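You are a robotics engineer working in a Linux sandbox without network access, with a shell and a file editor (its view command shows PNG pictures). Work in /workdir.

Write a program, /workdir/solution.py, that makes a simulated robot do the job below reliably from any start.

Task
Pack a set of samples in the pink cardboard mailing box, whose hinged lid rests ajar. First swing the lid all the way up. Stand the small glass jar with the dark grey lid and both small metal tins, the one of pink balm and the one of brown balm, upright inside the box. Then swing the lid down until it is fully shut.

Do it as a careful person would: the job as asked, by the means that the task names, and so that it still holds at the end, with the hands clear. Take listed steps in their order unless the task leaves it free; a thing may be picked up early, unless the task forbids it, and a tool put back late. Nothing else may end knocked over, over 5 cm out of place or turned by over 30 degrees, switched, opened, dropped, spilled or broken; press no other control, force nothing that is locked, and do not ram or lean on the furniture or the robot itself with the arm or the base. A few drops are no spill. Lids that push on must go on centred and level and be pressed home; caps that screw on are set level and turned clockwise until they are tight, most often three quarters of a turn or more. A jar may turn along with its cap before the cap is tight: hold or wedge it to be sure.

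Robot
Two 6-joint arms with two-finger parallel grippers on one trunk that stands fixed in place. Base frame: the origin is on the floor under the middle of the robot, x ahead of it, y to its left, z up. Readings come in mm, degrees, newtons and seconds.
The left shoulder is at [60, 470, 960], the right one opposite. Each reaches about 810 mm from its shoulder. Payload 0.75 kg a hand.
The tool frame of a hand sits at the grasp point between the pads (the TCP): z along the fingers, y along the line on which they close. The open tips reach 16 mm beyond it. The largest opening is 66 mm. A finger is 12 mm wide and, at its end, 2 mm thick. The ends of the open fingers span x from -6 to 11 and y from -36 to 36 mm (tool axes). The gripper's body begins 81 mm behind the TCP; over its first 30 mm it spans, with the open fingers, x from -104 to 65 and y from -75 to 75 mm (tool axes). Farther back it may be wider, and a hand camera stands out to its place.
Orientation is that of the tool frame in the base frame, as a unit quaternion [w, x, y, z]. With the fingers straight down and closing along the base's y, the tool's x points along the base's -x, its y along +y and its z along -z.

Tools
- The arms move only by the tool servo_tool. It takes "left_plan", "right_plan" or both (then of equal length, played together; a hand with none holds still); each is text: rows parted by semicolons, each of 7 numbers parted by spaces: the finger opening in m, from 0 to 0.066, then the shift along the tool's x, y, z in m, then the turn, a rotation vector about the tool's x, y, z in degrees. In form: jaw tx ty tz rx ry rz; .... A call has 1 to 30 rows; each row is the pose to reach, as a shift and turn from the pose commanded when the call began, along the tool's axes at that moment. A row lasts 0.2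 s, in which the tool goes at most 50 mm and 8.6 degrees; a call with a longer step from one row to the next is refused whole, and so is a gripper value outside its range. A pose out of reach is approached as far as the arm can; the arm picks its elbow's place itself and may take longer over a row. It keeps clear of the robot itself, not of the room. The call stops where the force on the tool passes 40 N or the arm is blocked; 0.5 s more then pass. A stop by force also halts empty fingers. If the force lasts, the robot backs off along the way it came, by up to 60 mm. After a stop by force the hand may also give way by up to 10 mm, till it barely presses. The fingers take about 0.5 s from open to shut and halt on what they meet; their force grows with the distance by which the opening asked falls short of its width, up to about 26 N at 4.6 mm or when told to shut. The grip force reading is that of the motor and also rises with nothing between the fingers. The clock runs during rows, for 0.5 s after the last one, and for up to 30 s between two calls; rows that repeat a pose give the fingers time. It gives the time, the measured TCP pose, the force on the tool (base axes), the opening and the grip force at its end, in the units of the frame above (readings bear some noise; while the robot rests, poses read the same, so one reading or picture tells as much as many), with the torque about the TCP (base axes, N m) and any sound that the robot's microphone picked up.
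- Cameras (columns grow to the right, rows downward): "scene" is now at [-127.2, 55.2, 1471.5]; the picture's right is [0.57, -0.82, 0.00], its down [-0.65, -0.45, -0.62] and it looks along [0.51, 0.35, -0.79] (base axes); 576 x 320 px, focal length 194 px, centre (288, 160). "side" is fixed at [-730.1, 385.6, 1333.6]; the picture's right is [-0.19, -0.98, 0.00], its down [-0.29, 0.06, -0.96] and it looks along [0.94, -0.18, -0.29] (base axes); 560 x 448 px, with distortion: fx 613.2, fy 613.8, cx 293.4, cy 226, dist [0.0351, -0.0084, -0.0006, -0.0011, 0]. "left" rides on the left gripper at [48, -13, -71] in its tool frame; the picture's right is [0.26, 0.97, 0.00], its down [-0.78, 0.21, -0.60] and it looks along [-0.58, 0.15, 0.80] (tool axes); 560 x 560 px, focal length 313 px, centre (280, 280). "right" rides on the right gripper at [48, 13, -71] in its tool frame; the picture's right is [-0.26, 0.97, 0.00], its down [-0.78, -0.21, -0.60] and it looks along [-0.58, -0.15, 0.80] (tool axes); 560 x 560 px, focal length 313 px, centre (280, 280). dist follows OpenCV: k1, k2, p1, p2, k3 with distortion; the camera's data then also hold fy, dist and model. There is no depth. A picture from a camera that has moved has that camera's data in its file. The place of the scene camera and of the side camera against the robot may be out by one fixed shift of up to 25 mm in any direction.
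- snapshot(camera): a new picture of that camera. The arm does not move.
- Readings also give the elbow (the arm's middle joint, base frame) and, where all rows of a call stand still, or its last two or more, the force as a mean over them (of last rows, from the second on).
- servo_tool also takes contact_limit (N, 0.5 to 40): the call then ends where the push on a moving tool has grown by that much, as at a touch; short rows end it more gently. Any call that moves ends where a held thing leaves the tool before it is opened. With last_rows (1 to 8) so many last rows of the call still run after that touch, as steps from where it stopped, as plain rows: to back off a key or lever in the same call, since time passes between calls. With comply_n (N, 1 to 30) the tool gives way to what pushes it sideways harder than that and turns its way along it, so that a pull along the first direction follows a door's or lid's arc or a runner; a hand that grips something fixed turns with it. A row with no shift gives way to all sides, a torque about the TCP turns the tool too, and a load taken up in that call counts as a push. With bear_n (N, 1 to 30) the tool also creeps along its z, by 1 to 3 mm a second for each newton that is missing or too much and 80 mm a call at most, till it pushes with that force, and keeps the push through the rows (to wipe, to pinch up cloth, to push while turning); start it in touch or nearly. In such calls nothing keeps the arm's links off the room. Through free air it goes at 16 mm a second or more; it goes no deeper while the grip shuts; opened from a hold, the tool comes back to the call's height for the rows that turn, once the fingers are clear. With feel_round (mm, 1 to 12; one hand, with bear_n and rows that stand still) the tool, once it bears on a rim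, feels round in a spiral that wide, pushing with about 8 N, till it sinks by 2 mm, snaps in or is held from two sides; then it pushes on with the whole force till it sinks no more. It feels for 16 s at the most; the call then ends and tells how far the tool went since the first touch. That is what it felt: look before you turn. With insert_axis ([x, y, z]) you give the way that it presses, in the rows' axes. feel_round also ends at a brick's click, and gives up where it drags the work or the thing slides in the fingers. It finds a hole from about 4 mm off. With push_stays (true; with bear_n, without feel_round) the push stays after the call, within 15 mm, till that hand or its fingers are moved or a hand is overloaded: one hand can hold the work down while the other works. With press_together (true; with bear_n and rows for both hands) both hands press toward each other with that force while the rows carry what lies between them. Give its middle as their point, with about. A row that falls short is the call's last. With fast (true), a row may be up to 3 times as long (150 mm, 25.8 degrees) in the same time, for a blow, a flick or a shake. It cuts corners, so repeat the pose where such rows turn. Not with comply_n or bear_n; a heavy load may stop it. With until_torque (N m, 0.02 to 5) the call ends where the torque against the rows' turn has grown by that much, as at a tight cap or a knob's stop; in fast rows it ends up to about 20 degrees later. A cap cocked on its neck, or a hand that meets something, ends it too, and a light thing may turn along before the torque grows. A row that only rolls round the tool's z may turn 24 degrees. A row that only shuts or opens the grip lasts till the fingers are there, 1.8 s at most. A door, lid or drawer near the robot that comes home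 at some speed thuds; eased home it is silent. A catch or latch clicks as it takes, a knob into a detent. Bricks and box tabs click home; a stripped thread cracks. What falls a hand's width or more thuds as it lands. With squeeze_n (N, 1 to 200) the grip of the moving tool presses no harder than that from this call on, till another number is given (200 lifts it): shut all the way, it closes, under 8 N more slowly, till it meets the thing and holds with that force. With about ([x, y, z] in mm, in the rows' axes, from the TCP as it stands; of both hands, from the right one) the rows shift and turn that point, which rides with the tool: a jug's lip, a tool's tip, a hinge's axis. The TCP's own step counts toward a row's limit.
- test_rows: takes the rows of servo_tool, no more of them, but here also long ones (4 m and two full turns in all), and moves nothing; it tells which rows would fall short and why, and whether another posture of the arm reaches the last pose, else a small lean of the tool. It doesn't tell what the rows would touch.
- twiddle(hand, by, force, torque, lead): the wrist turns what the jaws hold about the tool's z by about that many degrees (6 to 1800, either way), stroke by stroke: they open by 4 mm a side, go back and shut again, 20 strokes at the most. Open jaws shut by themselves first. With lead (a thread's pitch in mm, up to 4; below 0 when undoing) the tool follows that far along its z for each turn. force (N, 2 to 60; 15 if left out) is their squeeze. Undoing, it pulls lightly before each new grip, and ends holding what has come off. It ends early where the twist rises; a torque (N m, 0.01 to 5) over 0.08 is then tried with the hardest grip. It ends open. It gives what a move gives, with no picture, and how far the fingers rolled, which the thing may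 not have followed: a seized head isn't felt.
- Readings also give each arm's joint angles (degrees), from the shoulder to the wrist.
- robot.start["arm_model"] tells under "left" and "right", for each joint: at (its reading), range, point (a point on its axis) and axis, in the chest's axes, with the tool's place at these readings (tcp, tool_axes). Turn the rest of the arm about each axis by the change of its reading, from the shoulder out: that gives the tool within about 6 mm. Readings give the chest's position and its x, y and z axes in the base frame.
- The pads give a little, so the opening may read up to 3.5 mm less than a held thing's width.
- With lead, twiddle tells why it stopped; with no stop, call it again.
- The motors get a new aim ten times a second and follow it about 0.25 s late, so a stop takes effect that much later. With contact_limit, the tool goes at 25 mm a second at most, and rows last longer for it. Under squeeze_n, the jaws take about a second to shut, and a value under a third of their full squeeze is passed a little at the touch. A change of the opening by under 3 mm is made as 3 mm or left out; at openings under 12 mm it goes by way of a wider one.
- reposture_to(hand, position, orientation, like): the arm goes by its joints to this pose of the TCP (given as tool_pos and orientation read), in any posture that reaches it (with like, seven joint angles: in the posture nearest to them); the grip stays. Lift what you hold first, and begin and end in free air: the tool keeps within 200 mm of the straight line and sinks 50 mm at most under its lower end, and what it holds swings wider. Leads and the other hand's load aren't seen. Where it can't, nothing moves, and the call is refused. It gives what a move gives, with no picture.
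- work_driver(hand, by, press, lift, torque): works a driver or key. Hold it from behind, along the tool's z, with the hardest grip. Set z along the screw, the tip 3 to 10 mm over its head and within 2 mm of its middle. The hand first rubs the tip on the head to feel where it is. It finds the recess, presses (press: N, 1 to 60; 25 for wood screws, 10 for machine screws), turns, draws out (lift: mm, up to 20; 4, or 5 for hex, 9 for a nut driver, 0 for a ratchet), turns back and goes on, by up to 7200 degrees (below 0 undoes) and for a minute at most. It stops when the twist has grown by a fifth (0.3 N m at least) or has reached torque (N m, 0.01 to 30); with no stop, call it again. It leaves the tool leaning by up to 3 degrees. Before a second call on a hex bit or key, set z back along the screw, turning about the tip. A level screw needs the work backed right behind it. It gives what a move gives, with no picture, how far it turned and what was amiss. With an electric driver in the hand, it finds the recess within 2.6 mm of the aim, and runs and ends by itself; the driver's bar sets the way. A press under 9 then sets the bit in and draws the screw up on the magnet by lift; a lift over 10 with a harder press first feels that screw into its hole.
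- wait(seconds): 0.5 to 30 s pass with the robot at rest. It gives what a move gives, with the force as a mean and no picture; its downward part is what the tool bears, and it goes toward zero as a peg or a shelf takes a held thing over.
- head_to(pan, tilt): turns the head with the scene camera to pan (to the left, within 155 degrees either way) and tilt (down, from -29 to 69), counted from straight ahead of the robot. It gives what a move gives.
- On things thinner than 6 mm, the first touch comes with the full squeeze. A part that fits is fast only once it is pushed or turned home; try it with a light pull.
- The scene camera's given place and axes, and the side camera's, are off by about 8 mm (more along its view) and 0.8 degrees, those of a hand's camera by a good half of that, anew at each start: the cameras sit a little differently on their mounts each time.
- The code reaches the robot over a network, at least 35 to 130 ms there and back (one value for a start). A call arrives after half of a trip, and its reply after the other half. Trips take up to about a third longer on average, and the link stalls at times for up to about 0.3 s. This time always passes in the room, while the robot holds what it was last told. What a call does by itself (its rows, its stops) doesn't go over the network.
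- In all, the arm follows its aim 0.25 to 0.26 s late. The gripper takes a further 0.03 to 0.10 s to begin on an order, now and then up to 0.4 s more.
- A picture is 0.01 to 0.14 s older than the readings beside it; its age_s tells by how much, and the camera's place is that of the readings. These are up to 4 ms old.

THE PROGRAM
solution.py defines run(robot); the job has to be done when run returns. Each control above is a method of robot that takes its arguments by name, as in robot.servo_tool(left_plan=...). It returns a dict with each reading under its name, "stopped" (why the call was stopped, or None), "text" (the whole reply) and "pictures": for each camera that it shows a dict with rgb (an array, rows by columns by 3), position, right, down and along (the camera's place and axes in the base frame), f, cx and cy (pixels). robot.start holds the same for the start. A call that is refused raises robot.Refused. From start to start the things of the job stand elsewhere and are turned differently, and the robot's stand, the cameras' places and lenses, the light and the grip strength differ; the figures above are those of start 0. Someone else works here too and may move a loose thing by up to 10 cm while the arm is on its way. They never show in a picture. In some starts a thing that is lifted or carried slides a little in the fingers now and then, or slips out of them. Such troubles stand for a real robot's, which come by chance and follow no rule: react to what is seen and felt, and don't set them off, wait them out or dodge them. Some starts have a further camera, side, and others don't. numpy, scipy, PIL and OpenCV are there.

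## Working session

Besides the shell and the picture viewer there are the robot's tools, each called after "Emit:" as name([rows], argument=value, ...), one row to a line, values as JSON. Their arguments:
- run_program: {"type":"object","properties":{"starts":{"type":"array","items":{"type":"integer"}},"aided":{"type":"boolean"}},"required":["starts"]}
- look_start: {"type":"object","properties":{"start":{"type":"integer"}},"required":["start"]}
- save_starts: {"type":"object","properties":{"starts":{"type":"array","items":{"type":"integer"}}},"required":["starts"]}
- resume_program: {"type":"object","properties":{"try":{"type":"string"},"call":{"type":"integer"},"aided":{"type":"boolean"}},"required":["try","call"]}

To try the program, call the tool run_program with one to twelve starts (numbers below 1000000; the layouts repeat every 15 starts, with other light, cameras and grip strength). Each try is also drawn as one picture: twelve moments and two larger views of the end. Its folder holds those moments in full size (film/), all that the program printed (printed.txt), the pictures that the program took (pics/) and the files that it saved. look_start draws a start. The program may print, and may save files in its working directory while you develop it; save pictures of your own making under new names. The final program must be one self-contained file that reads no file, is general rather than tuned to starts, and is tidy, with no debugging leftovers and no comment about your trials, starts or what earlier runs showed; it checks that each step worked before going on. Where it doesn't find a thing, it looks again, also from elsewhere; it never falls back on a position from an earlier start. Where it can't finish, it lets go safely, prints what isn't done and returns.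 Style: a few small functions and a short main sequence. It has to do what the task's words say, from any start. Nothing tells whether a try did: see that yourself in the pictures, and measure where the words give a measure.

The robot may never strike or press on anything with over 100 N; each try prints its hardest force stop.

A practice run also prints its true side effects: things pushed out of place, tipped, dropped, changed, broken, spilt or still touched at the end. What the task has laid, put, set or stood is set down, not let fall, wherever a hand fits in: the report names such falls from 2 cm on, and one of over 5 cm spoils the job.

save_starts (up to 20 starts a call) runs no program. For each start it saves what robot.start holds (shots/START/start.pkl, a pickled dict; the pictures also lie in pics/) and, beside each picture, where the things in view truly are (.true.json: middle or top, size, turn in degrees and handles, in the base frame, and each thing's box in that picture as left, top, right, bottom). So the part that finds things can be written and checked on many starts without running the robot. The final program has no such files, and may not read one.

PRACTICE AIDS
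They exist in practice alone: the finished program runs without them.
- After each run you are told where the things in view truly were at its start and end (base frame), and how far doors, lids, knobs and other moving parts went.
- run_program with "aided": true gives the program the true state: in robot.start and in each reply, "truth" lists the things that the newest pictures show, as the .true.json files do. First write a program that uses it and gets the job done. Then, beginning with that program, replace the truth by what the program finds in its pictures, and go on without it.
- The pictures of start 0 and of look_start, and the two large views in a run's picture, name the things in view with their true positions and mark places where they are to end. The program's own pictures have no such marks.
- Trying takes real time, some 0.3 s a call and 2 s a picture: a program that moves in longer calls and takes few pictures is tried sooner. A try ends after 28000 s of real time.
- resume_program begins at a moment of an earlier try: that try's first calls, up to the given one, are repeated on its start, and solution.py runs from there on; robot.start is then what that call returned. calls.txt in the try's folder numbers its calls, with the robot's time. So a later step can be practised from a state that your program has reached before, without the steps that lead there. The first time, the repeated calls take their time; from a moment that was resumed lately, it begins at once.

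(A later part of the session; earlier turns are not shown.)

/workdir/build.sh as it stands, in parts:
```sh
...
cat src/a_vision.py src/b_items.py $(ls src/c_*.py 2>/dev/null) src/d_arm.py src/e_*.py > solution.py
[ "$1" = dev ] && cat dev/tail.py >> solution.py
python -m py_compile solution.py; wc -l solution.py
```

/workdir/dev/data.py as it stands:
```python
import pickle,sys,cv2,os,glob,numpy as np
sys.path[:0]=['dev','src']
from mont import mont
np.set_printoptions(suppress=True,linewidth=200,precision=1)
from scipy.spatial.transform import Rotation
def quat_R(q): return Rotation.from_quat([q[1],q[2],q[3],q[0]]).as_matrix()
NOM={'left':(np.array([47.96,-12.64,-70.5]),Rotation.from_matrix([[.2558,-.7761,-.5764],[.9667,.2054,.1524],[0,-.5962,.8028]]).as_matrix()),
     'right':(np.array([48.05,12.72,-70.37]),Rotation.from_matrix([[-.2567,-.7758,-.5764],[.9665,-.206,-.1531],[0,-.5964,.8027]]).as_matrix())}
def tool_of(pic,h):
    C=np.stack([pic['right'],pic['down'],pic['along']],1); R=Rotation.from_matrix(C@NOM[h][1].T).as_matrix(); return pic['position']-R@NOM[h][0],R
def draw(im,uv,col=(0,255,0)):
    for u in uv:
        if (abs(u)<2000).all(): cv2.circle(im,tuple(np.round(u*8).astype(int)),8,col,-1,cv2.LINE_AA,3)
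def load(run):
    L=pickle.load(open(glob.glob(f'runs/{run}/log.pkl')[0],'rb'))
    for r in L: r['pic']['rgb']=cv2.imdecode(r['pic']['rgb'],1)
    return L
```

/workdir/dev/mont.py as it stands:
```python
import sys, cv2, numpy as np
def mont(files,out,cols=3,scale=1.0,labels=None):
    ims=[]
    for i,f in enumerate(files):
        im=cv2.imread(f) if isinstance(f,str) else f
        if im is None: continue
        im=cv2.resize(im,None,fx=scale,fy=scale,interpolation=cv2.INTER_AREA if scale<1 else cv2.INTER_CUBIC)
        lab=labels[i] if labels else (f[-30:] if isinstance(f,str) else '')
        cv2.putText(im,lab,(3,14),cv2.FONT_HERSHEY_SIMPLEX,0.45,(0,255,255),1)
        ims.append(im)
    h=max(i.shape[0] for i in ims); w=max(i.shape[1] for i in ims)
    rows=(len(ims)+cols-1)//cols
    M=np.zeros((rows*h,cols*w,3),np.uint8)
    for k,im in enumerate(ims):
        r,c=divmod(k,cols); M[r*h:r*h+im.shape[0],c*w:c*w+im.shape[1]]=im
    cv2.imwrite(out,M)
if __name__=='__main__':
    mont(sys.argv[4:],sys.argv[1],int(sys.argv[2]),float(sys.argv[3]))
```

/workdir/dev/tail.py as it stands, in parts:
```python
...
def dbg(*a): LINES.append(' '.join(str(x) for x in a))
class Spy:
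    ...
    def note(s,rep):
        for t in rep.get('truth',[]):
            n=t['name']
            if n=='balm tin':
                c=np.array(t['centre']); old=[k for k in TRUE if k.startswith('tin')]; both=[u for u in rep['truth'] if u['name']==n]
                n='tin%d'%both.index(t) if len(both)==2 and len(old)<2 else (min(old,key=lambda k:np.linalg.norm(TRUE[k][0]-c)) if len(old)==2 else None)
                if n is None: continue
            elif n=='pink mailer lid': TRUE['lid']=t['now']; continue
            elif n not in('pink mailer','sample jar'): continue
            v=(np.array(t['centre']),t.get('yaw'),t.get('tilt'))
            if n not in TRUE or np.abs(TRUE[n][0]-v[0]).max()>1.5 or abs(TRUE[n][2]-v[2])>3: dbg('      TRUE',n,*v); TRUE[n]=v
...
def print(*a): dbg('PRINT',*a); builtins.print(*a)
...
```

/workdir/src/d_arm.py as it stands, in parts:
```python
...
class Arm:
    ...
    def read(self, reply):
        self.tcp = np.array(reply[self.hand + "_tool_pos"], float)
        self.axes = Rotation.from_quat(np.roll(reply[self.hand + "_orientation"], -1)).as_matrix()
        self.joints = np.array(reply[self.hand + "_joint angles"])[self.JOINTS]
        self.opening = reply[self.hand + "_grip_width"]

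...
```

```bash
cd /workdir; cp solution.py dev/sol_008.py; grep -v "look\|1005\.\] h-80\|1005\. *\] h-80" runs/008_start7/dbg.txt | sed 's/  */ /g; s/\[ /[/g' | cut -c1-150
```

```text
 TRUE sample jar [360. 110. 774.] -90.0 0
 TRUE tin0 [369. -122. 771.] 26.0 0
 TRUE tin1 [471. 109. 771.] 86.0 0
 TRUE pink mailer [400. 330. 780.] -90.0 0
 #1 r to [279.9 -470.1 1090. ] h0 err [-3.6 -1.7 3.5] 1.9 w 66.0 lid 29.3
box [400.6 331.3 752.8] 0.2 29.4 q0.95 n94 [1.4 1.2 0. ] ['-16:0.79:1633', '29:0.95:1757', '69:0.51:1614', '106:0.23:623', '142:0.21:539']
 #6 l to [284.8 340.9 869.7] h0 err [-0.1 -1.2 0.9] 0.5 w 0.0 lid 29.3
 #7 l to [338.1 341.1 856. ] h0 err [0.5 -2.9 1.4] 0.4 w 0.0 lid 29.3
 TRUE pink mailer [402. 330. 783.] -90.0 3
 #8 l to [536.1 341.8 913.8] h0 err [-0.3 2.3 -2.5] 0.3 w 0.0 lid 130.0
 TRUE pink mailer [400. 330. 780.] -90.0 0
 #9 l to [454.3 341.5 1016.1] h0 err [-1.6 0.3 -2.4] 0.6 w 0.0 lid 130.0
box [397.9 330.1 749.6] 1.0 130.0 q0.99 n136 [-0.1 0.9 0. ] ['-18:0.66:1704', '32:0.51:1599', '68:0.50:1708', '130:0.99:2880', '130:0.98:2876']
 #13 l to [385.6 464.9 1005. ] h-79 err [-0.5 1.9 -1.2] 0.7 w 65.8 lid 130.0
box [397. 330.3 749.3] 1.0 130.7 q0.99 n136 [0. 0.2 0. ] ['-6:0.61:1614', '31:0.58:1624', '67:0.48:1710', '130:0.98:2909', '131:0.99:2906']
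packed {}
survey {'glass jar': array([347., 111., 810.]), ' pink balm': array([352., -125., 797.]), 'brown balm': array([461., 101., 787.])} 789 [-0.9 0. -1.5]
plan glass jar lean 0 room 27 inside True [-0. 54. 3.]
 #35 l to [346.8 108.7 916. ] h-104 err [-0.3 0.2 -5.7] 0.6 w 65.8 lid 130.0
 #36 l to [346.8 108.7 916. ] h-104 err [-0.8 1.2 0. ] 0.5 w 65.8 lid 130.0
pick 140 [4.8 -2.2 -5.1]
 #38 l to [351.6 106.5 838.9] h-104 err [-0.2 0.1 0.5] 0.1 w 65.8 lid 130.0
pick 68 [4.2 2.4 6.5]
 #40 l to [355.8 108.9 801.4] h-104 err [-0.8 -1.1 0.5] 0.1 w 65.8 lid 130.0
pick 24 None
 #42 l to [355.8 108.9 777.4] h-104 err [0.1 0.3 -1. ] 0.1 w 65.8 lid 130.0
 TRUE sample jar [357. 111. 774.] -90.0 0
 TRUE sample jar [360. 110. 857.] -90.0 1
 #44 l to [355.4 109.8 858.5] h-104 err [2.6 -1.2 0.1] 0.3 w 49.2 lid 130.0
 TRUE sample jar [397. 383. 860.] -75.0 1
 #45 l to [396.1 382.3 858.5] h-89 err [0.8 -0.5 2.1] 0.5 w 49.2 lid 130.0
 TRUE sample jar [396. 383. 812.] -75.0 1
 #47 l to [396.1 382.3 810.5] h-89 err [0.1 0.7 1.6] 0.3 w 49.2 lid 130.0
 TRUE sample jar [397. 381. 777.] -75.0 0
 #48 l to [396.1 382.3 772.5] h-89 err [0.6 -0.8 4.3] 0.5 w 49.2 lid 130.0
 #49 l to [396.1 382.3 766.5] h-89 err [1.2 -0.9 9.9] 0.6 w 49.3 lid 130.0
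 #50 l to [397.3 381.4 776.4] h-89 err [0.4 -0.1 0.2] 0.5 w 49.2 lid 130.0
 #52 l to [397.9 381.7 846.9] h-89 err [0.4 -0.8 0. ] 0.5 w 66.0 lid 130.0
 #53 l to [398.3 380.9 960. ] h-89 err [-1. -0.4 0.6] 0.6 w 66.0 lid 130.0
 #54 l to [384.7 465.1 1005. ] h-79 err [1. 0.7 1.4] 0.8 w 66.0 lid 130.0
box [396.9 330.3 749.6] 0.8 130.7 q0.99 n138 [-0.2 -0.1 0. ] ['7:0.67:1323', '30:0.61:1327', '66:0.52:1376', '130:0.99:2629', '131:0.99:2630']
packed {'glass jar': array([-2., 53., 57.])}
survey {' pink balm': array([352., -125., 796.]), 'brown balm': array([461., 102., 786.]), 'glass jar': array([394., 384., 806.])} 682 [-0.6 0. -1.6]
plan tin of pink balm lean 35 room 24 inside False [-43.6 -218.9 -0.1]
 #76 l to [351.4 -46.6 891.8] h-89 err [0.8 -0.3 2.2] 0.2 w 66.0 lid 130.0
 #77 l to [351.4 -46.6 891.8] h-89 err [-0.8 -0.8 0.4] 0.5 w 66.0 lid 130.0
pick 140 [14.6 4.5 3.1]
 #79 l to [366.5 -83.4 835.9] h-89 err [-0.3 1.8 -2.4] 0.4 w 66.0 lid 130.0
pick 68 [2.3 0.6 1.3]
 #81 l to [369.1 -108. 801.2] h-89 err [-0.3 0.3 -1.3] 0.4 w 66.0 lid 130.0
pick 24 None
 #83 l to [369.3 -121.7 781.5] h-89 err [0.8 -1.1 0.5] 0.3 w 66.0 lid 130.0
 TRUE tin0 [366. -120. 823.] 26.0 1
 #85 l to [369.1 -123.4 855.1] h-89 err [-1.8 3. -20.5] 1.5 w 40.6 lid 130.0
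 TRUE tin1 [355. 111. 845.] 25.0 1
 TRUE tin1 [471. 109. 771.] 86.0 0
 #86 l to [356.3 109.2 855.1] h-89 err [1. 1.6 -0.4] 0.2 w 40.6 lid 130.0
 TRUE tin1 [355. 111. 845.] 25.0 1
 TRUE tin1 [471. 109. 771.] 86.0 0
 TRUE tin1 [355. 108. 809.] 25.0 1
 TRUE tin1 [471. 109. 771.] 86.0 0
 #88 l to [356.3 109.2 815.1] h-89 err [1.5 -0.6 2.9] 0.4 w 40.6 lid 130.0
 TRUE tin1 [354. 108. 772.] 25.0 1
 TRUE tin1 [471. 109. 771.] 86.0 0
 #89 l to [356.3 109.2 777.1] h-89 err [1.6 -0.8 3.4] 0.7 w 40.6 lid 130.0
 TRUE tin1 [356. 105. 771.] 25.0 0
 TRUE tin1 [471. 109. 771.] 86.0 0
 #90 l to [356.3 109.2 771.1] h-89 err [3.2 -3.2 8.6] 1.1 w 40.7 lid 130.0
 TRUE tin1 [356. 105. 771.] 25.0 0
 TRUE tin1 [471. 109. 771.] 86.0 0
 #91 l to [359.5 106. 779.7] h-89 err [0.3 0. 0.1] 0.3 w 40.7 lid 130.0
 TRUE tin1 [356. 105. 771.] 25.0 0
 TRUE tin1 [471. 109. 771.] 86.0 0
 TRUE tin1 [356. 105. 771.] 25.0 0
 TRUE tin1 [471. 109. 771.] 86.0 0
 #93 l to [359.9 105.9 849.8] h-89 err [0.5 0.2 1.1] 0.3 w 57.7 lid 130.0
 TRUE tin1 [356. 105. 771.] 25.0 0
 TRUE tin1 [471. 109. 771.] 86.0 0
 #94 l to [360.4 106.1 960. ] h-89 err [-0.8 -0.4 0.5] 0.4 w 65.8 lid 130.0
 TRUE tin1 [356. 105. 771.] 25.0 0
 TRUE tin1 [471. 109. 771.] 86.0 0
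 #95 l to [385.1 465.1 1005. ] h-79 err [-0.4 -0.1 3.6] 0.8 w 65.8 lid 130.0
 TRUE tin1 [356. 105. 771.] 25.0 0
 TRUE tin1 [471. 109. 771.] 86.0 0
box [397.3 329.8 749.8] 0.8 130.3 q0.97 n137 [-0. -0.1 0. ] ['7:0.63:1325', '35:0.63:1340', '66:0.49:1379', '130:0.97:2636', '130:0.97:2639']
packed {'glass jar': array([-2., 54., 57.])}
 TRUE tin1 [356. 105. 771.] 25.0 0
 TRUE tin1 [471. 109. 771.] 86.0 0
 TRUE tin1 [356. 105. 771.] 25.0 0
 TRUE tin1 [471. 109. 771.] 86.0 0
 TRUE tin1 [356. 105. 771.] 25.0 0
 TRUE tin1 [471. 109. 771.] 86.0 0
 TRUE tin1 [356. 105. 771.] 25.0 0
 TRUE tin1 [471. 109. 771.] 86.0 0
 TRUE tin1 [356. 105. 771.] 25.0 0
 TRUE tin1 [471. 109. 771.] 86.0 0
 TRUE tin1 [356. 105. 771.] 25.0 0
 TRUE tin1 [471. 109. 771.] 86.0 0
 TRUE tin1 [356. 105. 771.] 25.0 0
 TRUE tin1 [471. 109. 771.] 86.0 0
 TRUE tin1 [356. 105. 771.] 25.0 0
 TRUE tin1 [471. 109. 771.] 86.0 0
 TRUE tin1 [356. 105. 771.] 25.0 0
 TRUE tin1 [471. 109. 771.] 86.0 0
 TRUE tin1 [356. 105. 771.] 25.0 0
 TRUE tin1 [471. 109. 771.] 86.0 0
 TRUE tin1 [356. 105. 771.] 25.0 0
 TRUE tin1 [471. 109. 771.] 86.0 0
 TRUE tin1 [356. 105. 771.] 25.0 0
 TRUE tin1 [471. 109. 771.] 86.0 0
 TRUE tin1 [356. 105. 771.] 25.0 0
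 TRUE tin1 [471. 109. 771.] 86.0 0
 TRUE tin1 [356. 105. 771.] 25.0 0
 TRUE tin1 [471. 109. 771.] 86.0 0
 TRUE tin1 [356. 105. 771.] 25.0 0
 TRUE tin1 [471. 109. 771.] 86.0 0
 TRUE tin1 [356. 105. 771.] 25.0 0
 TRUE tin1 [471. 109. 771.] 86.0 0
 TRUE tin1 [356. 105. 771.] 25.0 0
 TRUE tin1 [471. 109. 771.] 86.0 0
 TRUE tin1 [356. 105. 771.] 25.0 0
 TRUE tin1 [471. 109. 771.] 86.0 0
 TRUE tin1 [356. 105. 771.] 25.0 0
 TRUE tin1 [471. 109. 771.] 86.0 0
 TRUE tin1 [356. 105. 771.] 25.0 0
 TRUE tin1 [471. 109. 771.] 86.0 0
survey {' pink balm': array([345., 103., 797.]), 'brown balm': array([461., 102., 787.]), 'glass jar': array([394., 383., 807.])} 743 [-0.6 0. -1.4]
plan tin of pink balm lean 0 room 24 inside True [-0. -6. 3.]
 TRUE tin1 [356. 105. 771.] 25.0 0
 TRUE tin1 [471. 109. 771.] 86.0 0
 #117 l to [344.3 100.7 916. ] h-104 err [-0.7 0.8 -1.9] 0.7 w 65.8 lid 130.0
 TRUE tin1 [356. 105. 771.] 25.0 0
 TRUE tin1 [471. 109. 771.] 86.0 0
 #118 l to [344.3 100.7 916. ] h-104 err [-0.3 0.7 -1.6] 0.5 w 65.8 lid 130.0
 TRUE tin1 [356. 105. 771.] 25.0 0
 TRUE tin1 [471. 109. 771.] 86.0 0
pick 140 [3.2 2.3 1.5]
 TRUE tin1 [356. 105. 771.] 25.0 0
 TRUE tin1 [471. 109. 771.] 86.0 0
 #120 l to [347.5 103. 845.5] h-104 err [0.7 1.2 -0.6] 0.4 w 65.8 lid 130.0
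 TRUE tin1 [356. 105. 771.] 25.0 0
 TRUE tin1 [471. 109. 771.] 86.0 0
pick 68 [4.3 0.5 1.2]
 TRUE tin1 [356. 105. 771.] 25.0 0
 TRUE tin1 [471. 109. 771.] 86.0 0
 #122 l to [351.8 103.5 802.7] h-104 err [0.7 -0. 0.8] 0.2 w 65.8 lid 130.0
 TRUE tin1 [356. 105. 771.] 25.0 0
 TRUE tin1 [471. 109. 771.] 86.0 0
pick 24 None
 TRUE tin1 [356. 105. 771.] 25.0 0
 TRUE tin1 [471. 109. 771.] 86.0 0
 #124 l to [351.8 103.5 778.7] h-104 err [-0.2 0.3 -0.5] 0.2 w 65.8 lid 130.0
 TRUE tin1 [352. 106. 771.] 27.0 0
 TRUE tin1 [471. 109. 771.] 86.0 0
 TRUE tin1 [353. 105. 854.] 27.0 0
 TRUE tin1 [471. 109. 771.] 86.0 0
 #126 l to [350.8 104.5 860.4] h-104 err [0.3 -1. 0.2] 0.4 w 40.0 lid 130.0
 TRUE tin1 [401. 321. 858.] 42.0 0
 TRUE tin1 [471. 109. 771.] 86.0 0
 #127 l to [397.4 321.8 860.4] h-89 err [2.2 -2.3 3.2] 0.6 w 40.0 lid 130.0
 TRUE tin1 [401. 321. 858.] 42.0 0
 TRUE tin1 [471. 109. 771.] 86.0 0
 TRUE tin1 [398. 324. 807.] 42.0 0
 TRUE tin1 [471. 109. 771.] 86.0 0
 #129 l to [397.4 321.8 812.4] h-89 err [0.2 0.7 -0.3] 0.2 w 40.0 lid 130.0
 TRUE tin1 [397. 322. 774.] 42.0 0
 TRUE tin1 [471. 109. 771.] 86.0 0
 #130 l to [397.4 321.8 774.4] h-89 err [-0.2 -1. 4.2] 0.7 w 39.8 lid 130.0
 TRUE sample jar [399. 381. 777.] -75.0 0
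 TRUE tin1 [399. 321. 774.] 43.0 0
 TRUE tin1 [471. 109. 771.] 86.0 0
 #131 l to [397.4 321.8 768.4] h-89 err [1.7 -1.2 6.8] 0.8 w 39.8 lid 130.0
 TRUE tin1 [400. 322. 774.] 44.0 0
 TRUE tin1 [471. 109. 771.] 86.0 0
 #132 l to [399.1 320.6 775.2] h-89 err [1. 0.5 0.2] 0.2 w 39.8 lid 130.0
 TRUE tin1 [401. 322. 774.] 44.0 0
 TRUE tin1 [471. 109. 771.] 86.0 0
 TRUE tin1 [401. 322. 774.] 44.0 0
 TRUE tin1 [471. 109. 771.] 86.0 0
 #134 l to [400. 320.8 845.4] h-89 err [-1.1 0.3 -0.4] 0.3 w 57.8 lid 130.0
 TRUE tin1 [401. 322. 774.] 44.0 0
 TRUE tin1 [471. 109. 771.] 86.0 0
 #135 l to [398.9 321.1 960. ] h-89 err [-0.5 1. 0.5] 0.4 w 65.8 lid 130.0
 TRUE tin1 [401. 322. 774.] 44.0 0
 TRUE tin1 [471. 109. 771.] 86.0 0
 #136 l to [385.3 464.7 1005. ] h-79 err [-1.1 1.3 1.3] 0.5 w 65.8 lid 130.0
 TRUE tin1 [401. 322. 774.] 44.0 0
 TRUE tin1 [471. 109. 771.] 86.0 0
box [397.4 330.3 749.5] 0.9 130.8 q0.99 n136 [0.1 0.2 0. ] ['8:0.63:1301', '30:0.58:1299', '67:0.47:1356', '130:0.98:2579', '131:0.99:2577']
packed {' pink balm': array([0., -12., 41.])}
 TRUE tin1 [401. 322. 774.] 44.0 0
 TRUE tin1 [471. 109. 771.] 86.0 0
 TRUE tin1 [401. 322. 774.] 44.0 0
 TRUE tin1 [471. 109. 771.] 86.0 0
 TRUE tin1 [401. 322. 774.] 44.0 0
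 TRUE tin1 [471. 109. 771.] 86.0 0
 TRUE tin1 [401. 322. 774.] 44.0 0
 TRUE tin1 [471. 109. 771.] 86.0 0
 TRUE tin1 [401. 322. 774.] 44.0 0
 TRUE tin1 [471. 109. 771.] 86.0 0
 TRUE tin1 [401. 322. 774.] 44.0 0
 TRUE tin1 [471. 109. 771.] 86.0 0
 TRUE tin1 [401. 322. 774.] 44.0 0
 TRUE tin1 [471. 109. 771.] 86.0 0
 TRUE tin1 [401. 322. 774.] 44.0 0
 TRUE tin1 [471. 109. 771.] 86.0 0
 TRUE tin1 [401. 322. 774.] 44.0 0
 TRUE tin1 [471. 109. 771.] 86.0 0
 TRUE tin1 [401. 322. 774.] 44.0 0
 TRUE tin1 [471. 109. 771.] 86.0 0
 TRUE tin1 [401. 322. 774.] 44.0 0
 TRUE tin1 [471. 109. 771.] 86.0 0
 TRUE tin1 [401. 322. 774.] 44.0 0
 TRUE tin1 [471. 109. 771.] 86.0 0
 TRUE tin1 [401. 322. 774.] 44.0 0
 TRUE tin1 [471. 109. 771.] 86.0 0
 TRUE tin1 [401. 322. 774.] 44.0 0
 TRUE tin1 [471. 109. 771.] 86.0 0
 TRUE tin1 [401. 322. 774.] 44.0 0
 TRUE tin1 [471. 109. 771.] 86.0 0
 TRUE tin1 [401. 322. 774.] 44.0 0
 TRUE tin1 [471. 109. 771.] 86.0 0
 TRUE tin1 [401. 322. 774.] 44.0 0
 TRUE tin1 [471. 109. 771.] 86.0 0
 TRUE tin1 [401. 322. 774.] 44.0 0
 TRUE tin1 [471. 109. 771.] 86.0 0
 TRUE tin1 [401. 322. 774.] 44.0 0
 TRUE tin1 [471. 109. 771.] 86.0 0
 TRUE tin1 [401. 322. 774.] 44.0 0
 TRUE tin1 [471. 109. 771.] 86.0 0
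 TRUE tin1 [401. 322. 774.] 44.0 0
 TRUE tin1 [471. 109. 771.] 86.0 0
 TRUE tin1 [401. 322. 774.] 44.0 0
 TRUE tin1 [471. 109. 771.] 86.0 0
 TRUE tin1 [401. 322. 774.] 44.0 0
 TRUE tin1 [471. 109. 771.] 86.0 0
 TRUE tin1 [401. 322. 774.] 44.0 0
 TRUE tin1 [471. 109. 771.] 86.0 0
 TRUE tin1 [401. 322. 774.] 44.0 0
 TRUE tin1 [471. 109. 771.] 86.0 0
 TRUE tin1 [401. 322. 774.] 44.0 0
 TRUE tin1 [471. 109. 771.] 86.0 0
 TRUE tin1 [401. 322. 774.] 44.0 0
 TRUE tin1 [471. 109. 771.] 86.0 0
 TRUE tin1 [401. 322. 774.] 44.0 0
 TRUE tin1 [471. 109. 771.] 86.0 0
 TRUE tin1 [401. 322. 774.] 44.0 0
 TRUE tin1 [471. 109. 771.] 86.0 0
 TRUE tin1 [401. 322. 774.] 44.0 0
 TRUE tin1 [471. 109. 771.] 86.0 0
 TRUE tin1 [401. 322. 774.] 44.0 0
 TRUE tin1 [471. 109. 771.] 86.0 0
 TRUE tin1 [401. 322. 774.] 44.0 0
 TRUE tin1 [471. 109. 771.] 86.0 0
 TRUE tin1 [401. 322. 774.] 44.0 0
 TRUE tin1 [471. 109. 771.] 86.0 0
 TRUE tin1 [401. 322. 774.] 44.0 0
 TRUE tin1 [471. 109. 771.] 86.0 0
 TRUE tin1 [401. 322. 774.] 44.0 0
 TRUE tin1 [471. 109. 771.] 86.0 0
 TRUE tin1 [401. 322. 774.] 44.0 0
 TRUE tin1 [471. 109. 771.] 86.0 0
 TRUE tin1 [401. 322. 774.] 44.0 0
 TRUE tin1 [471. 109. 771.] 86.0 0
 TRUE tin1 [401. 322. 774.] 44.0 0
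 TRUE tin1 [471. 109. 771.] 86.0 0
 TRUE tin1 [401. 322. 774.] 44.0 0
 TRUE tin1 [471. 109. 771.] 86.0 0
 TRUE tin1 [401. 322. 774.] 44.0 0
 TRUE tin1 [471. 109. 771.] 86.0 0
 TRUE tin1 [401. 322. 774.] 44.0 0
 TRUE tin1 [471. 109. 771.] 86.0 0
 TRUE tin1 [401. 322. 774.] 44.0 0
 TRUE tin1 [471. 109. 771.] 86.0 0
 TRUE tin1 [401. 322. 774.] 44.0 0
 TRUE tin1 [471. 109. 771.] 86.0 0
 TRUE tin1 [401. 322. 774.] 44.0 0
 TRUE tin1 [471. 109. 771.] 86.0 0
 TRUE tin1 [401. 322. 774.] 44.0 0
 TRUE tin1 [471. 109. 771.] 86.0 0
 TRUE tin1 [401. 322. 774.] 44.0 0
 TRUE tin1 [471. 109. 771.] 86.0 0
 TRUE tin1 [401. 322. 774.] 44.0 0
 TRUE tin1 [471. 109. 771.] 86.0 0
 TRUE tin1 [401. 322. 774.] 44.0 0
 TRUE tin1 [471. 109. 771.] 86.0 0
 TRUE tin1 [401. 322. 774.] 44.0 0
 TRUE tin1 [471. 109. 771.] 86.0 0
 TRUE tin1 [401. 322. 774.] 44.0 0
 TRUE tin1 [471. 109. 771.] 86.0 0
 TRUE tin1 [401. 322. 774.] 44.0 0
 TRUE tin1 [471. 109. 771.] 86.0 0
 TRUE tin1 [401. 322. 774.] 44.0 0
 TRUE tin1 [471. 109. 771.] 86.0 0
 TRUE tin1 [401. 322. 774.] 44.0 0
 TRUE tin1 [471. 109. 771.] 86.0 0
 TRUE tin1 [401. 322. 774.] 44.0 0
 TRUE tin1 [471. 109. 771.] 86.0 0
 TRUE tin1 [401. 322. 774.] 44.0 0
 TRUE tin1 [471. 109. 771.] 86.0 0
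 TRUE tin1 [401. 322. 774.] 44.0 0
 TRUE tin1 [471. 109. 771.] 86.0 0
survey {'glass jar': array([390., 379., 809.]), ' pink balm': array([398., 318., 790.]), 'brown balm': array([460., 97., 787.])} 1819 [-1.6 0. -2. ]
plan tin of brown balm lean 15 room 11 inside True [-0. -63. 3.]
 TRUE tin1 [401. 322. 774.] 44.0 0
 TRUE tin1 [471. 109. 771.] 86.0 0
 #194 l to [442.5 126.9 911.7] h-59 err [1.1 1. -6.9] 0.6 w 65.8 lid 130.0
 TRUE tin1 [401. 322. 774.] 44.0 0
 TRUE tin1 [471. 109. 771.] 86.0 0
 #195 l to [442.5 126.9 911.7] h-59 err [-1.8 0.2 -7.2] 1.0 w 65.8 lid 130.0
 TRUE tin1 [401. 322. 774.] 44.0 0
 TRUE tin1 [471. 109. 771.] 86.0 0
pick 140 [5.1 12. -1.6]
 TRUE tin1 [401. 322. 774.] 44.0 0
 TRUE tin1 [471. 109. 771.] 86.0 0
 #197 l to [457.1 123. 840.6] h-59 err [-1.5 1.1 -1.6] 0.6 w 65.8 lid 130.0
 TRUE tin1 [401. 322. 774.] 44.0 0
 TRUE tin1 [471. 109. 771.] 86.0 0
pick 68 [3.6 0.4 1.9]
 TRUE tin1 [401. 322. 774.] 44.0 0
 TRUE tin1 [471. 109. 771.] 86.0 0
 #199 l to [466.5 113.6 800. ] h-59 err [0.9 -2.2 2.2] 0.4 w 65.8 lid 130.0
 TRUE tin1 [401. 322. 774.] 44.0 0
 TRUE tin1 [471. 109. 771.] 86.0 0
pick 24 None
 TRUE tin1 [401. 322. 774.] 44.0 0
 TRUE tin1 [471. 109. 771.] 86.0 0
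 #201 l to [469.7 108.2 776.8] h-59 err [0. 0.9 -0.2] 0.3 w 65.8 lid 130.0
 TRUE tin1 [401. 322. 774.] 44.0 0
 TRUE tin1 [471. 108. 771.] 85.0 0
 TRUE tin1 [401. 322. 774.] 44.0 0
 TRUE tin1 [471. 107. 852.] 86.0 2
 #203 l to [471. 107.4 868.5] h-59 err [-0.5 -0.3 -11.1] 1.4 w 40.8 lid 130.0
 TRUE tin1 [401. 322. 774.] 44.0 0
 TRUE tin1 [399. 265. 865.] 55.0 2
 #204 l to [398.3 265.4 868.5] h-89 err [1. -0.8 2. ] 0.3 w 40.8 lid 130.0
 TRUE tin1 [401. 322. 774.] 44.0 0
 TRUE tin1 [399. 265. 865.] 55.0 2
 TRUE tin1 [401. 322. 774.] 44.0 0
 TRUE tin1 [399. 266. 808.] 55.0 1
 #206 l to [398.3 265.4 812.5] h-89 err [1.7 0.5 0.3] 0.5 w 40.8 lid 130.0
 TRUE tin1 [401. 322. 774.] 44.0 0
 TRUE tin1 [399. 266. 774.] 55.0 0
 #207 l to [398.3 265.4 774.5] h-89 err [1.6 0.1 4.1] 0.6 w 40.7 lid 130.0
 TRUE tin1 [401. 322. 774.] 44.0 0
 TRUE tin1 [399. 265. 774.] 54.0 0
 #208 l to [398.3 265.4 768.5] h-89 err [2.7 -1.1 7.1] 1.0 w 40.7 lid 130.0
 TRUE tin1 [401. 321. 774.] 44.0 0
 TRUE tin1 [400. 264. 774.] 54.0 0
 #209 l to [401. 264.3 775.6] h-89 err [0.4 -0.4 0. ] 0.1 w 40.7 lid 130.0
 TRUE tin1 [401. 321. 774.] 44.0 0
 TRUE tin1 [400. 264. 774.] 54.0 0
 TRUE tin1 [401. 321. 774.] 44.0 0
 TRUE tin1 [400. 264. 774.] 54.0 0
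 #211 l to [400.7 264.2 845.7] h-89 err [-2. 1.9 -2.2] 0.4 w 57.7 lid 130.0
 TRUE tin1 [401. 321. 774.] 44.0 0
 TRUE tin1 [400. 264. 774.] 54.0 0
 #212 l to [398.7 266.1 960. ] h-89 err [-0.5 0.8 0.2] 0.2 w 65.8 lid 130.0
 TRUE tin1 [401. 321. 774.] 44.0 0
 TRUE tin1 [400. 264. 774.] 54.0 0
 #213 l to [385.4 465.1 1005. ] h-79 err [-1.9 -0.4 3.9] 0.6 w 65.8 lid 130.0
 TRUE tin1 [401. 321. 774.] 44.0 0
 TRUE tin1 [400. 264. 774.] 54.0 0
box [398.3 329.3 749.4] 1.1 130.4 q0.97 n139 [-0.1 -0.1 0. ] ['6:0.60:1291', '30:0.53:1279', '69:0.52:1397', '130:0.97:2582', '131:0.97:2580']
packed {' pink balm': array([0., -12., 41.]), 'brown balm': array([-1., -75., 37.])}
 TRUE tin1 [401. 321. 774.] 44.0 0
 TRUE tin1 [400. 264. 774.] 54.0 0
 TRUE tin1 [401. 321. 774.] 44.0 0
 TRUE tin1 [400. 264. 774.] 54.0 0
 TRUE tin1 [401. 321. 774.] 44.0 0
 TRUE tin1 [400. 264. 774.] 54.0 0
 TRUE tin1 [401. 321. 774.] 44.0 0
 TRUE tin1 [400. 264. 774.] 54.0 0
 TRUE tin1 [401. 321. 774.] 44.0 0
 TRUE tin1 [400. 264. 774.] 54.0 0
 TRUE tin1 [401. 321. 774.] 44.0 0
 TRUE tin1 [400. 264. 774.] 54.0 0
 TRUE tin1 [401. 321. 774.] 44.0 0
 TRUE tin1 [400. 264. 774.] 54.0 0
 TRUE tin1 [401. 321. 774.] 44.0 0
 TRUE tin1 [400. 264. 774.] 54.0 0
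 TRUE tin1 [401. 321. 774.] 44.0 0
 TRUE tin1 [400. 264. 774.] 54.0 0
 TRUE tin1 [401. 321. 774.] 44.0 0
 TRUE tin1 [400. 264. 774.] 54.0 0
 TRUE tin1 [401. 321. 774.] 44.0 0
 TRUE tin1 [400. 264. 774.] 54.0 0
 TRUE tin1 [401. 321. 774.] 44.0 0
 TRUE tin1 [400. 264. 774.] 54.0 0
 TRUE tin1 [401. 321. 774.] 44.0 0
 TRUE tin1 [400. 264. 774.] 54.0 0
 TRUE tin1 [401. 321. 774.] 44.0 0
 TRUE tin1 [400. 264. 774.] 54.0 0
 TRUE tin1 [401. 321. 774.] 44.0 0
 TRUE tin1 [400. 264. 774.] 54.0 0
 TRUE tin1 [401. 321. 774.] 44.0 0
 TRUE tin1 [400. 264. 774.] 54.0 0
 TRUE tin1 [401. 321. 774.] 44.0 0
 TRUE tin1 [400. 264. 774.] 54.0 0
 TRUE tin1 [401. 321. 774.] 44.0 0
 TRUE tin1 [400. 264. 774.] 54.0 0
 TRUE tin1 [401. 321. 774.] 44.0 0
 TRUE tin1 [400. 264. 774.] 54.0 0
 TRUE tin1 [401. 321. 774.] 44.0 0
 TRUE tin1 [400. 264. 774.] 54.0 0
 TRUE tin1 [401. 321. 774.] 44.0 0
 TRUE tin1 [400. 264. 774.] 54.0 0
 TRUE tin1 [401. 321. 774.] 44.0 0
 TRUE tin1 [400. 264. 774.] 54.0 0
 TRUE tin1 [401. 321. 774.] 44.0 0
 TRUE tin1 [400. 264. 774.] 54.0 0
 TRUE tin1 [401. 321. 774.] 44.0 0
 TRUE tin1 [400. 264. 774.] 54.0 0
 TRUE tin1 [401. 321. 774.] 44.0 0
 TRUE tin1 [400. 264. 774.] 54.0 0
 TRUE tin1 [401. 321. 774.] 44.0 0
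 TRUE tin1 [400. 264. 774.] 54.0 0
 TRUE tin1 [401. 321. 774.] 44.0 0
 TRUE tin1 [400. 264. 774.] 54.0 0
 TRUE tin1 [401. 321. 774.] 44.0 0
 TRUE tin1 [400. 264. 774.] 54.0 0
 TRUE tin1 [401. 321. 774.] 44.0 0
 TRUE tin1 [400. 264. 774.] 54.0 0
 TRUE tin1 [401. 321. 774.] 44.0 0
 TRUE tin1 [400. 264. 774.] 54.0 0
 TRUE tin1 [401. 321. 774.] 44.0 0
 TRUE tin1 [400. 264. 774.] 54.0 0
 TRUE tin1 [401. 321. 774.] 44.0 0
 TRUE tin1 [400. 264. 774.] 54.0 0
 TRUE tin1 [401. 321. 774.] 44.0 0
 TRUE tin1 [400. 264. 774.] 54.0 0
 TRUE tin1 [401. 321. 774.] 44.0 0
 TRUE tin1 [400. 264. 774.] 54.0 0
 TRUE tin1 [401. 321. 774.] 44.0 0
 TRUE tin1 [400. 264. 774.] 54.0 0
 TRUE tin1 [401. 321. 774.] 44.0 0
 TRUE tin1 [400. 264. 774.] 54.0 0
 TRUE tin1 [401. 321. 774.] 44.0 0
 TRUE tin1 [400. 264. 774.] 54.0 0
 TRUE tin1 [401. 321. 774.] 44.0 0
 TRUE tin1 [400. 264. 774.] 54.0 0
 TRUE tin1 [401. 321. 774.] 44.0 0
 TRUE tin1 [400. 264. 774.] 54.0 0
 TRUE tin1 [401. 321. 774.] 44.0 0
 TRUE tin1 [400. 264. 774.] 54.0 0
 TRUE tin1 [401. 321. 774.] 44.0 0
 TRUE tin1 [400. 264. 774.] 54.0 0
 TRUE tin1 [401. 321. 774.] 44.0 0
 TRUE tin1 [400. 264. 774.] 54.0 0
 TRUE tin1 [401. 321. 774.] 44.0 0
 TRUE tin1 [400. 264. 774.] 54.0 0
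 TRUE tin1 [401. 321. 774.] 44.0 0
 TRUE tin1 [400. 264. 774.] 54.0 0
 TRUE tin1 [401. 321. 774.] 44.0 0
 TRUE tin1 [400. 264. 774.] 54.0 0
 TRUE tin1 [401. 321. 774.] 44.0 0
 TRUE tin1 [400. 264. 774.] 54.0 0
 TRUE tin1 [401. 321. 774.] 44.0 0
 TRUE tin1 [400. 264. 774.] 54.0 0
 TRUE tin1 [401. 321. 774.] 44.0 0
 TRUE tin1 [400. 264. 774.] 54.0 0
 TRUE tin1 [401. 321. 774.] 44.0 0
 TRUE tin1 [400. 264. 774.] 54.0 0
 TRUE tin1 [401. 321. 774.] 44.0 0
 TRUE tin1 [400. 264. 774.] 54.0 0
 TRUE tin1 [401. 321. 774.] 44.0 0
 TRUE tin1 [400. 264. 774.] 54.0 0
 TRUE tin1 [401. 321. 774.] 44.0 0
 TRUE tin1 [400. 264. 774.] 54.0 0
 TRUE tin1 [401. 321. 774.] 44.0 0
 TRUE tin1 [400. 264. 774.] 54.0 0
 TRUE tin1 [401. 321. 774.] 44.0 0
 TRUE tin1 [400. 264. 774.] 54.0 0
 TRUE tin1 [401. 321. 774.] 44.0 0
 TRUE tin1 [400. 264. 774.] 54.0 0
 TRUE tin1 [401. 321. 774.] 44.0 0
 TRUE tin1 [400. 264. 774.] 54.0 0
survey {'glass jar': array([389., 366., 803.]), ' pink balm': array([399., 317., 790.]), 'brown balm': array([399., 255., 786.])} 1737 [-1.8 0. -2.3]
 TRUE tin1 [401. 321. 774.] 44.0 0
 TRUE tin1 [400. 264. 774.] 54.0 0
 #271 l to [545.6 332.2 984.4] h-89 err [0.7 -0.7 -0.2] 0.4 w 65.8 lid 130.0
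 TRUE tin1 [401. 321. 774.] 44.0 0
 TRUE tin1 [400. 264. 774.] 54.0 0
 #272 l to [545.6 332.2 912.2] h-89 err [0.9 0.2 -0. ] 0.4 w 65.8 lid 130.0
 TRUE tin1 [401. 321. 774.] 44.0 0
 TRUE tin1 [400. 264. 774.] 54.0 0
 #273 l to [316.3 327.7 858. ] h-89 err [0.8 -1.2 1.8] 0.4 w 65.8 lid 14.5
 TRUE tin1 [402. 321. 774.] 44.0 0
 TRUE tin1 [401. 264. 774.] 54.0 0
 TRUE pink mailer [402. 329. 780.] -90.0 0
 !! call 274 servo_tool None ['heard: thud']
 #274 l to [312.5 327.6 821.3] h-89 err [2.8 -0.9 7.3] 1.0 w 64.0 lid -0.0
 TRUE tin1 [402. 321. 774.] 44.0 0
 TRUE tin1 [401. 264. 774.] 54.0 0
 #275 l to [315.3 326.7 888.6] h-89 err [-0.6 0.4 -0.4] 0.4 w 65.8 lid -0.0
 TRUE tin1 [402. 321. 774.] 44.0 0
 TRUE tin1 [401. 264. 774.] 54.0 0
 #276 l to [314.7 327.1 960. ] h-89 err [0.4 -1.4 0.2] 0.3 w 65.8 lid -0.0
 TRUE tin1 [402. 321. 774.] 44.0 0
 TRUE tin1 [401. 264. 774.] 54.0 0
 #277 l to [385.7 464.1 1005. ] h-79 err [-1.3 -0.3 -0.3] 0.4 w 65.8 lid -0.0
 TRUE tin1 [402. 321. 774.] 44.0 0
 TRUE tin1 [401. 264. 774.] 54.0 0
box [396.4 330.3 750.2] 0.7 0.4 q0.97 n99 [0.2 0.4 0. ] ['0:0.97:1939', '1:0.96:1938', '70:0.43:1832', '110:0.44:1007', '129:0.37:907']
PRINT Done
```

View /workdir/runs/008_start7/film.png

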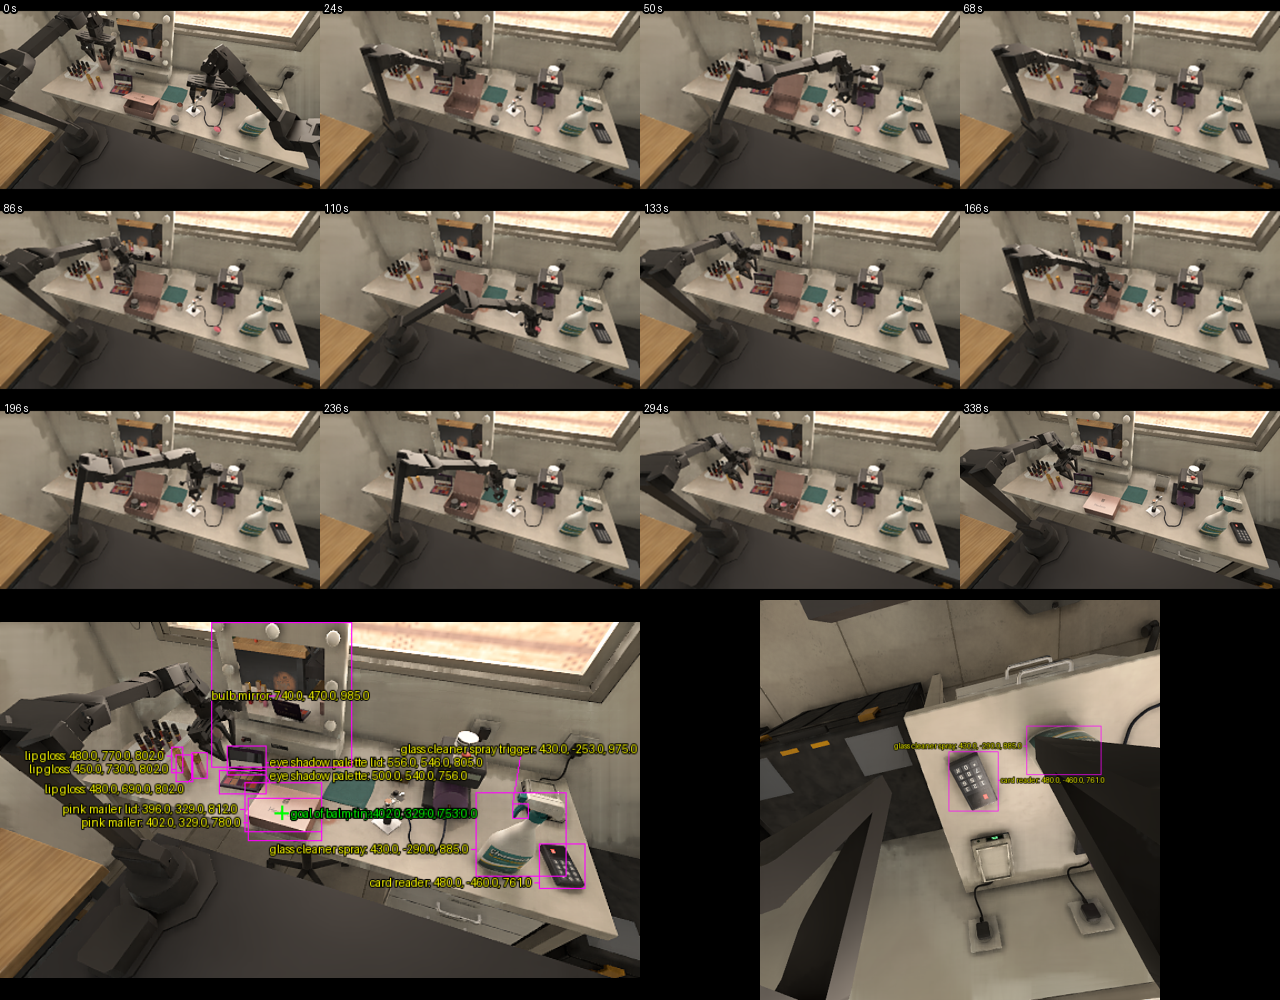

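```bash
cd /workdir; python - <<'E'
s=open('dev/tail.py').read()
old=s[s.index("                n='tin%d'"):s.index("                if n is None")]
new='''                if len(both)==2: n='tin%d'%both.index(t)
                else: n=min(old,key=lambda k:np.linalg.norm(TRUE[k][0]-c)) if len(old)==2 else None
                if n and len(both)<2 and np.linalg.norm(TRUE[n][0]-c)>60: n='one'
'''
s=s.replace(old,new)
s=s.replace("old=[k for k in TRUE if k.startswith('tin')]","old=[k for k in TRUE if k.startswith('tin')]")
open('dev/tail.py','w').write(s)
E
cat > dev/d.sh <<'E'
#!/bin/sh
# d.sh run [grep pattern]: compact log
grep -v "look\|1005\.* *\] h-[78]" runs/$1/dbg.txt | sed 's/  */ /g; s/\[ /[/g; s/array//g' | grep -E "${2:-.}" | cut -c1-${3:-130}
E
chmod +x dev/d.sh
python - <<'E'
import sys; sys.path.insert(0,'/workdir/dev')
from data import *
L=load('008_start7'); idx=[i for i,r in enumerate(L) if r['tcp'][2]<870]+[i for i,r in enumerate(L) if r['n'] in(137,214,55,278)]
print(idx)
mont([cv2.cvtColor(L[i]['pic']['rgb'],cv2.COLOR_RGB2BGR)[:440] for i in idx],'dev/m1.png',4,0.72,['%d %s'%(i,L[i]['tcp'].round()) for i in idx])
E
```

```text
[15, 16, 17, 30, 31, 32, 45, 46, 47, 78, 79, 18, 48, 81, 110]
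```

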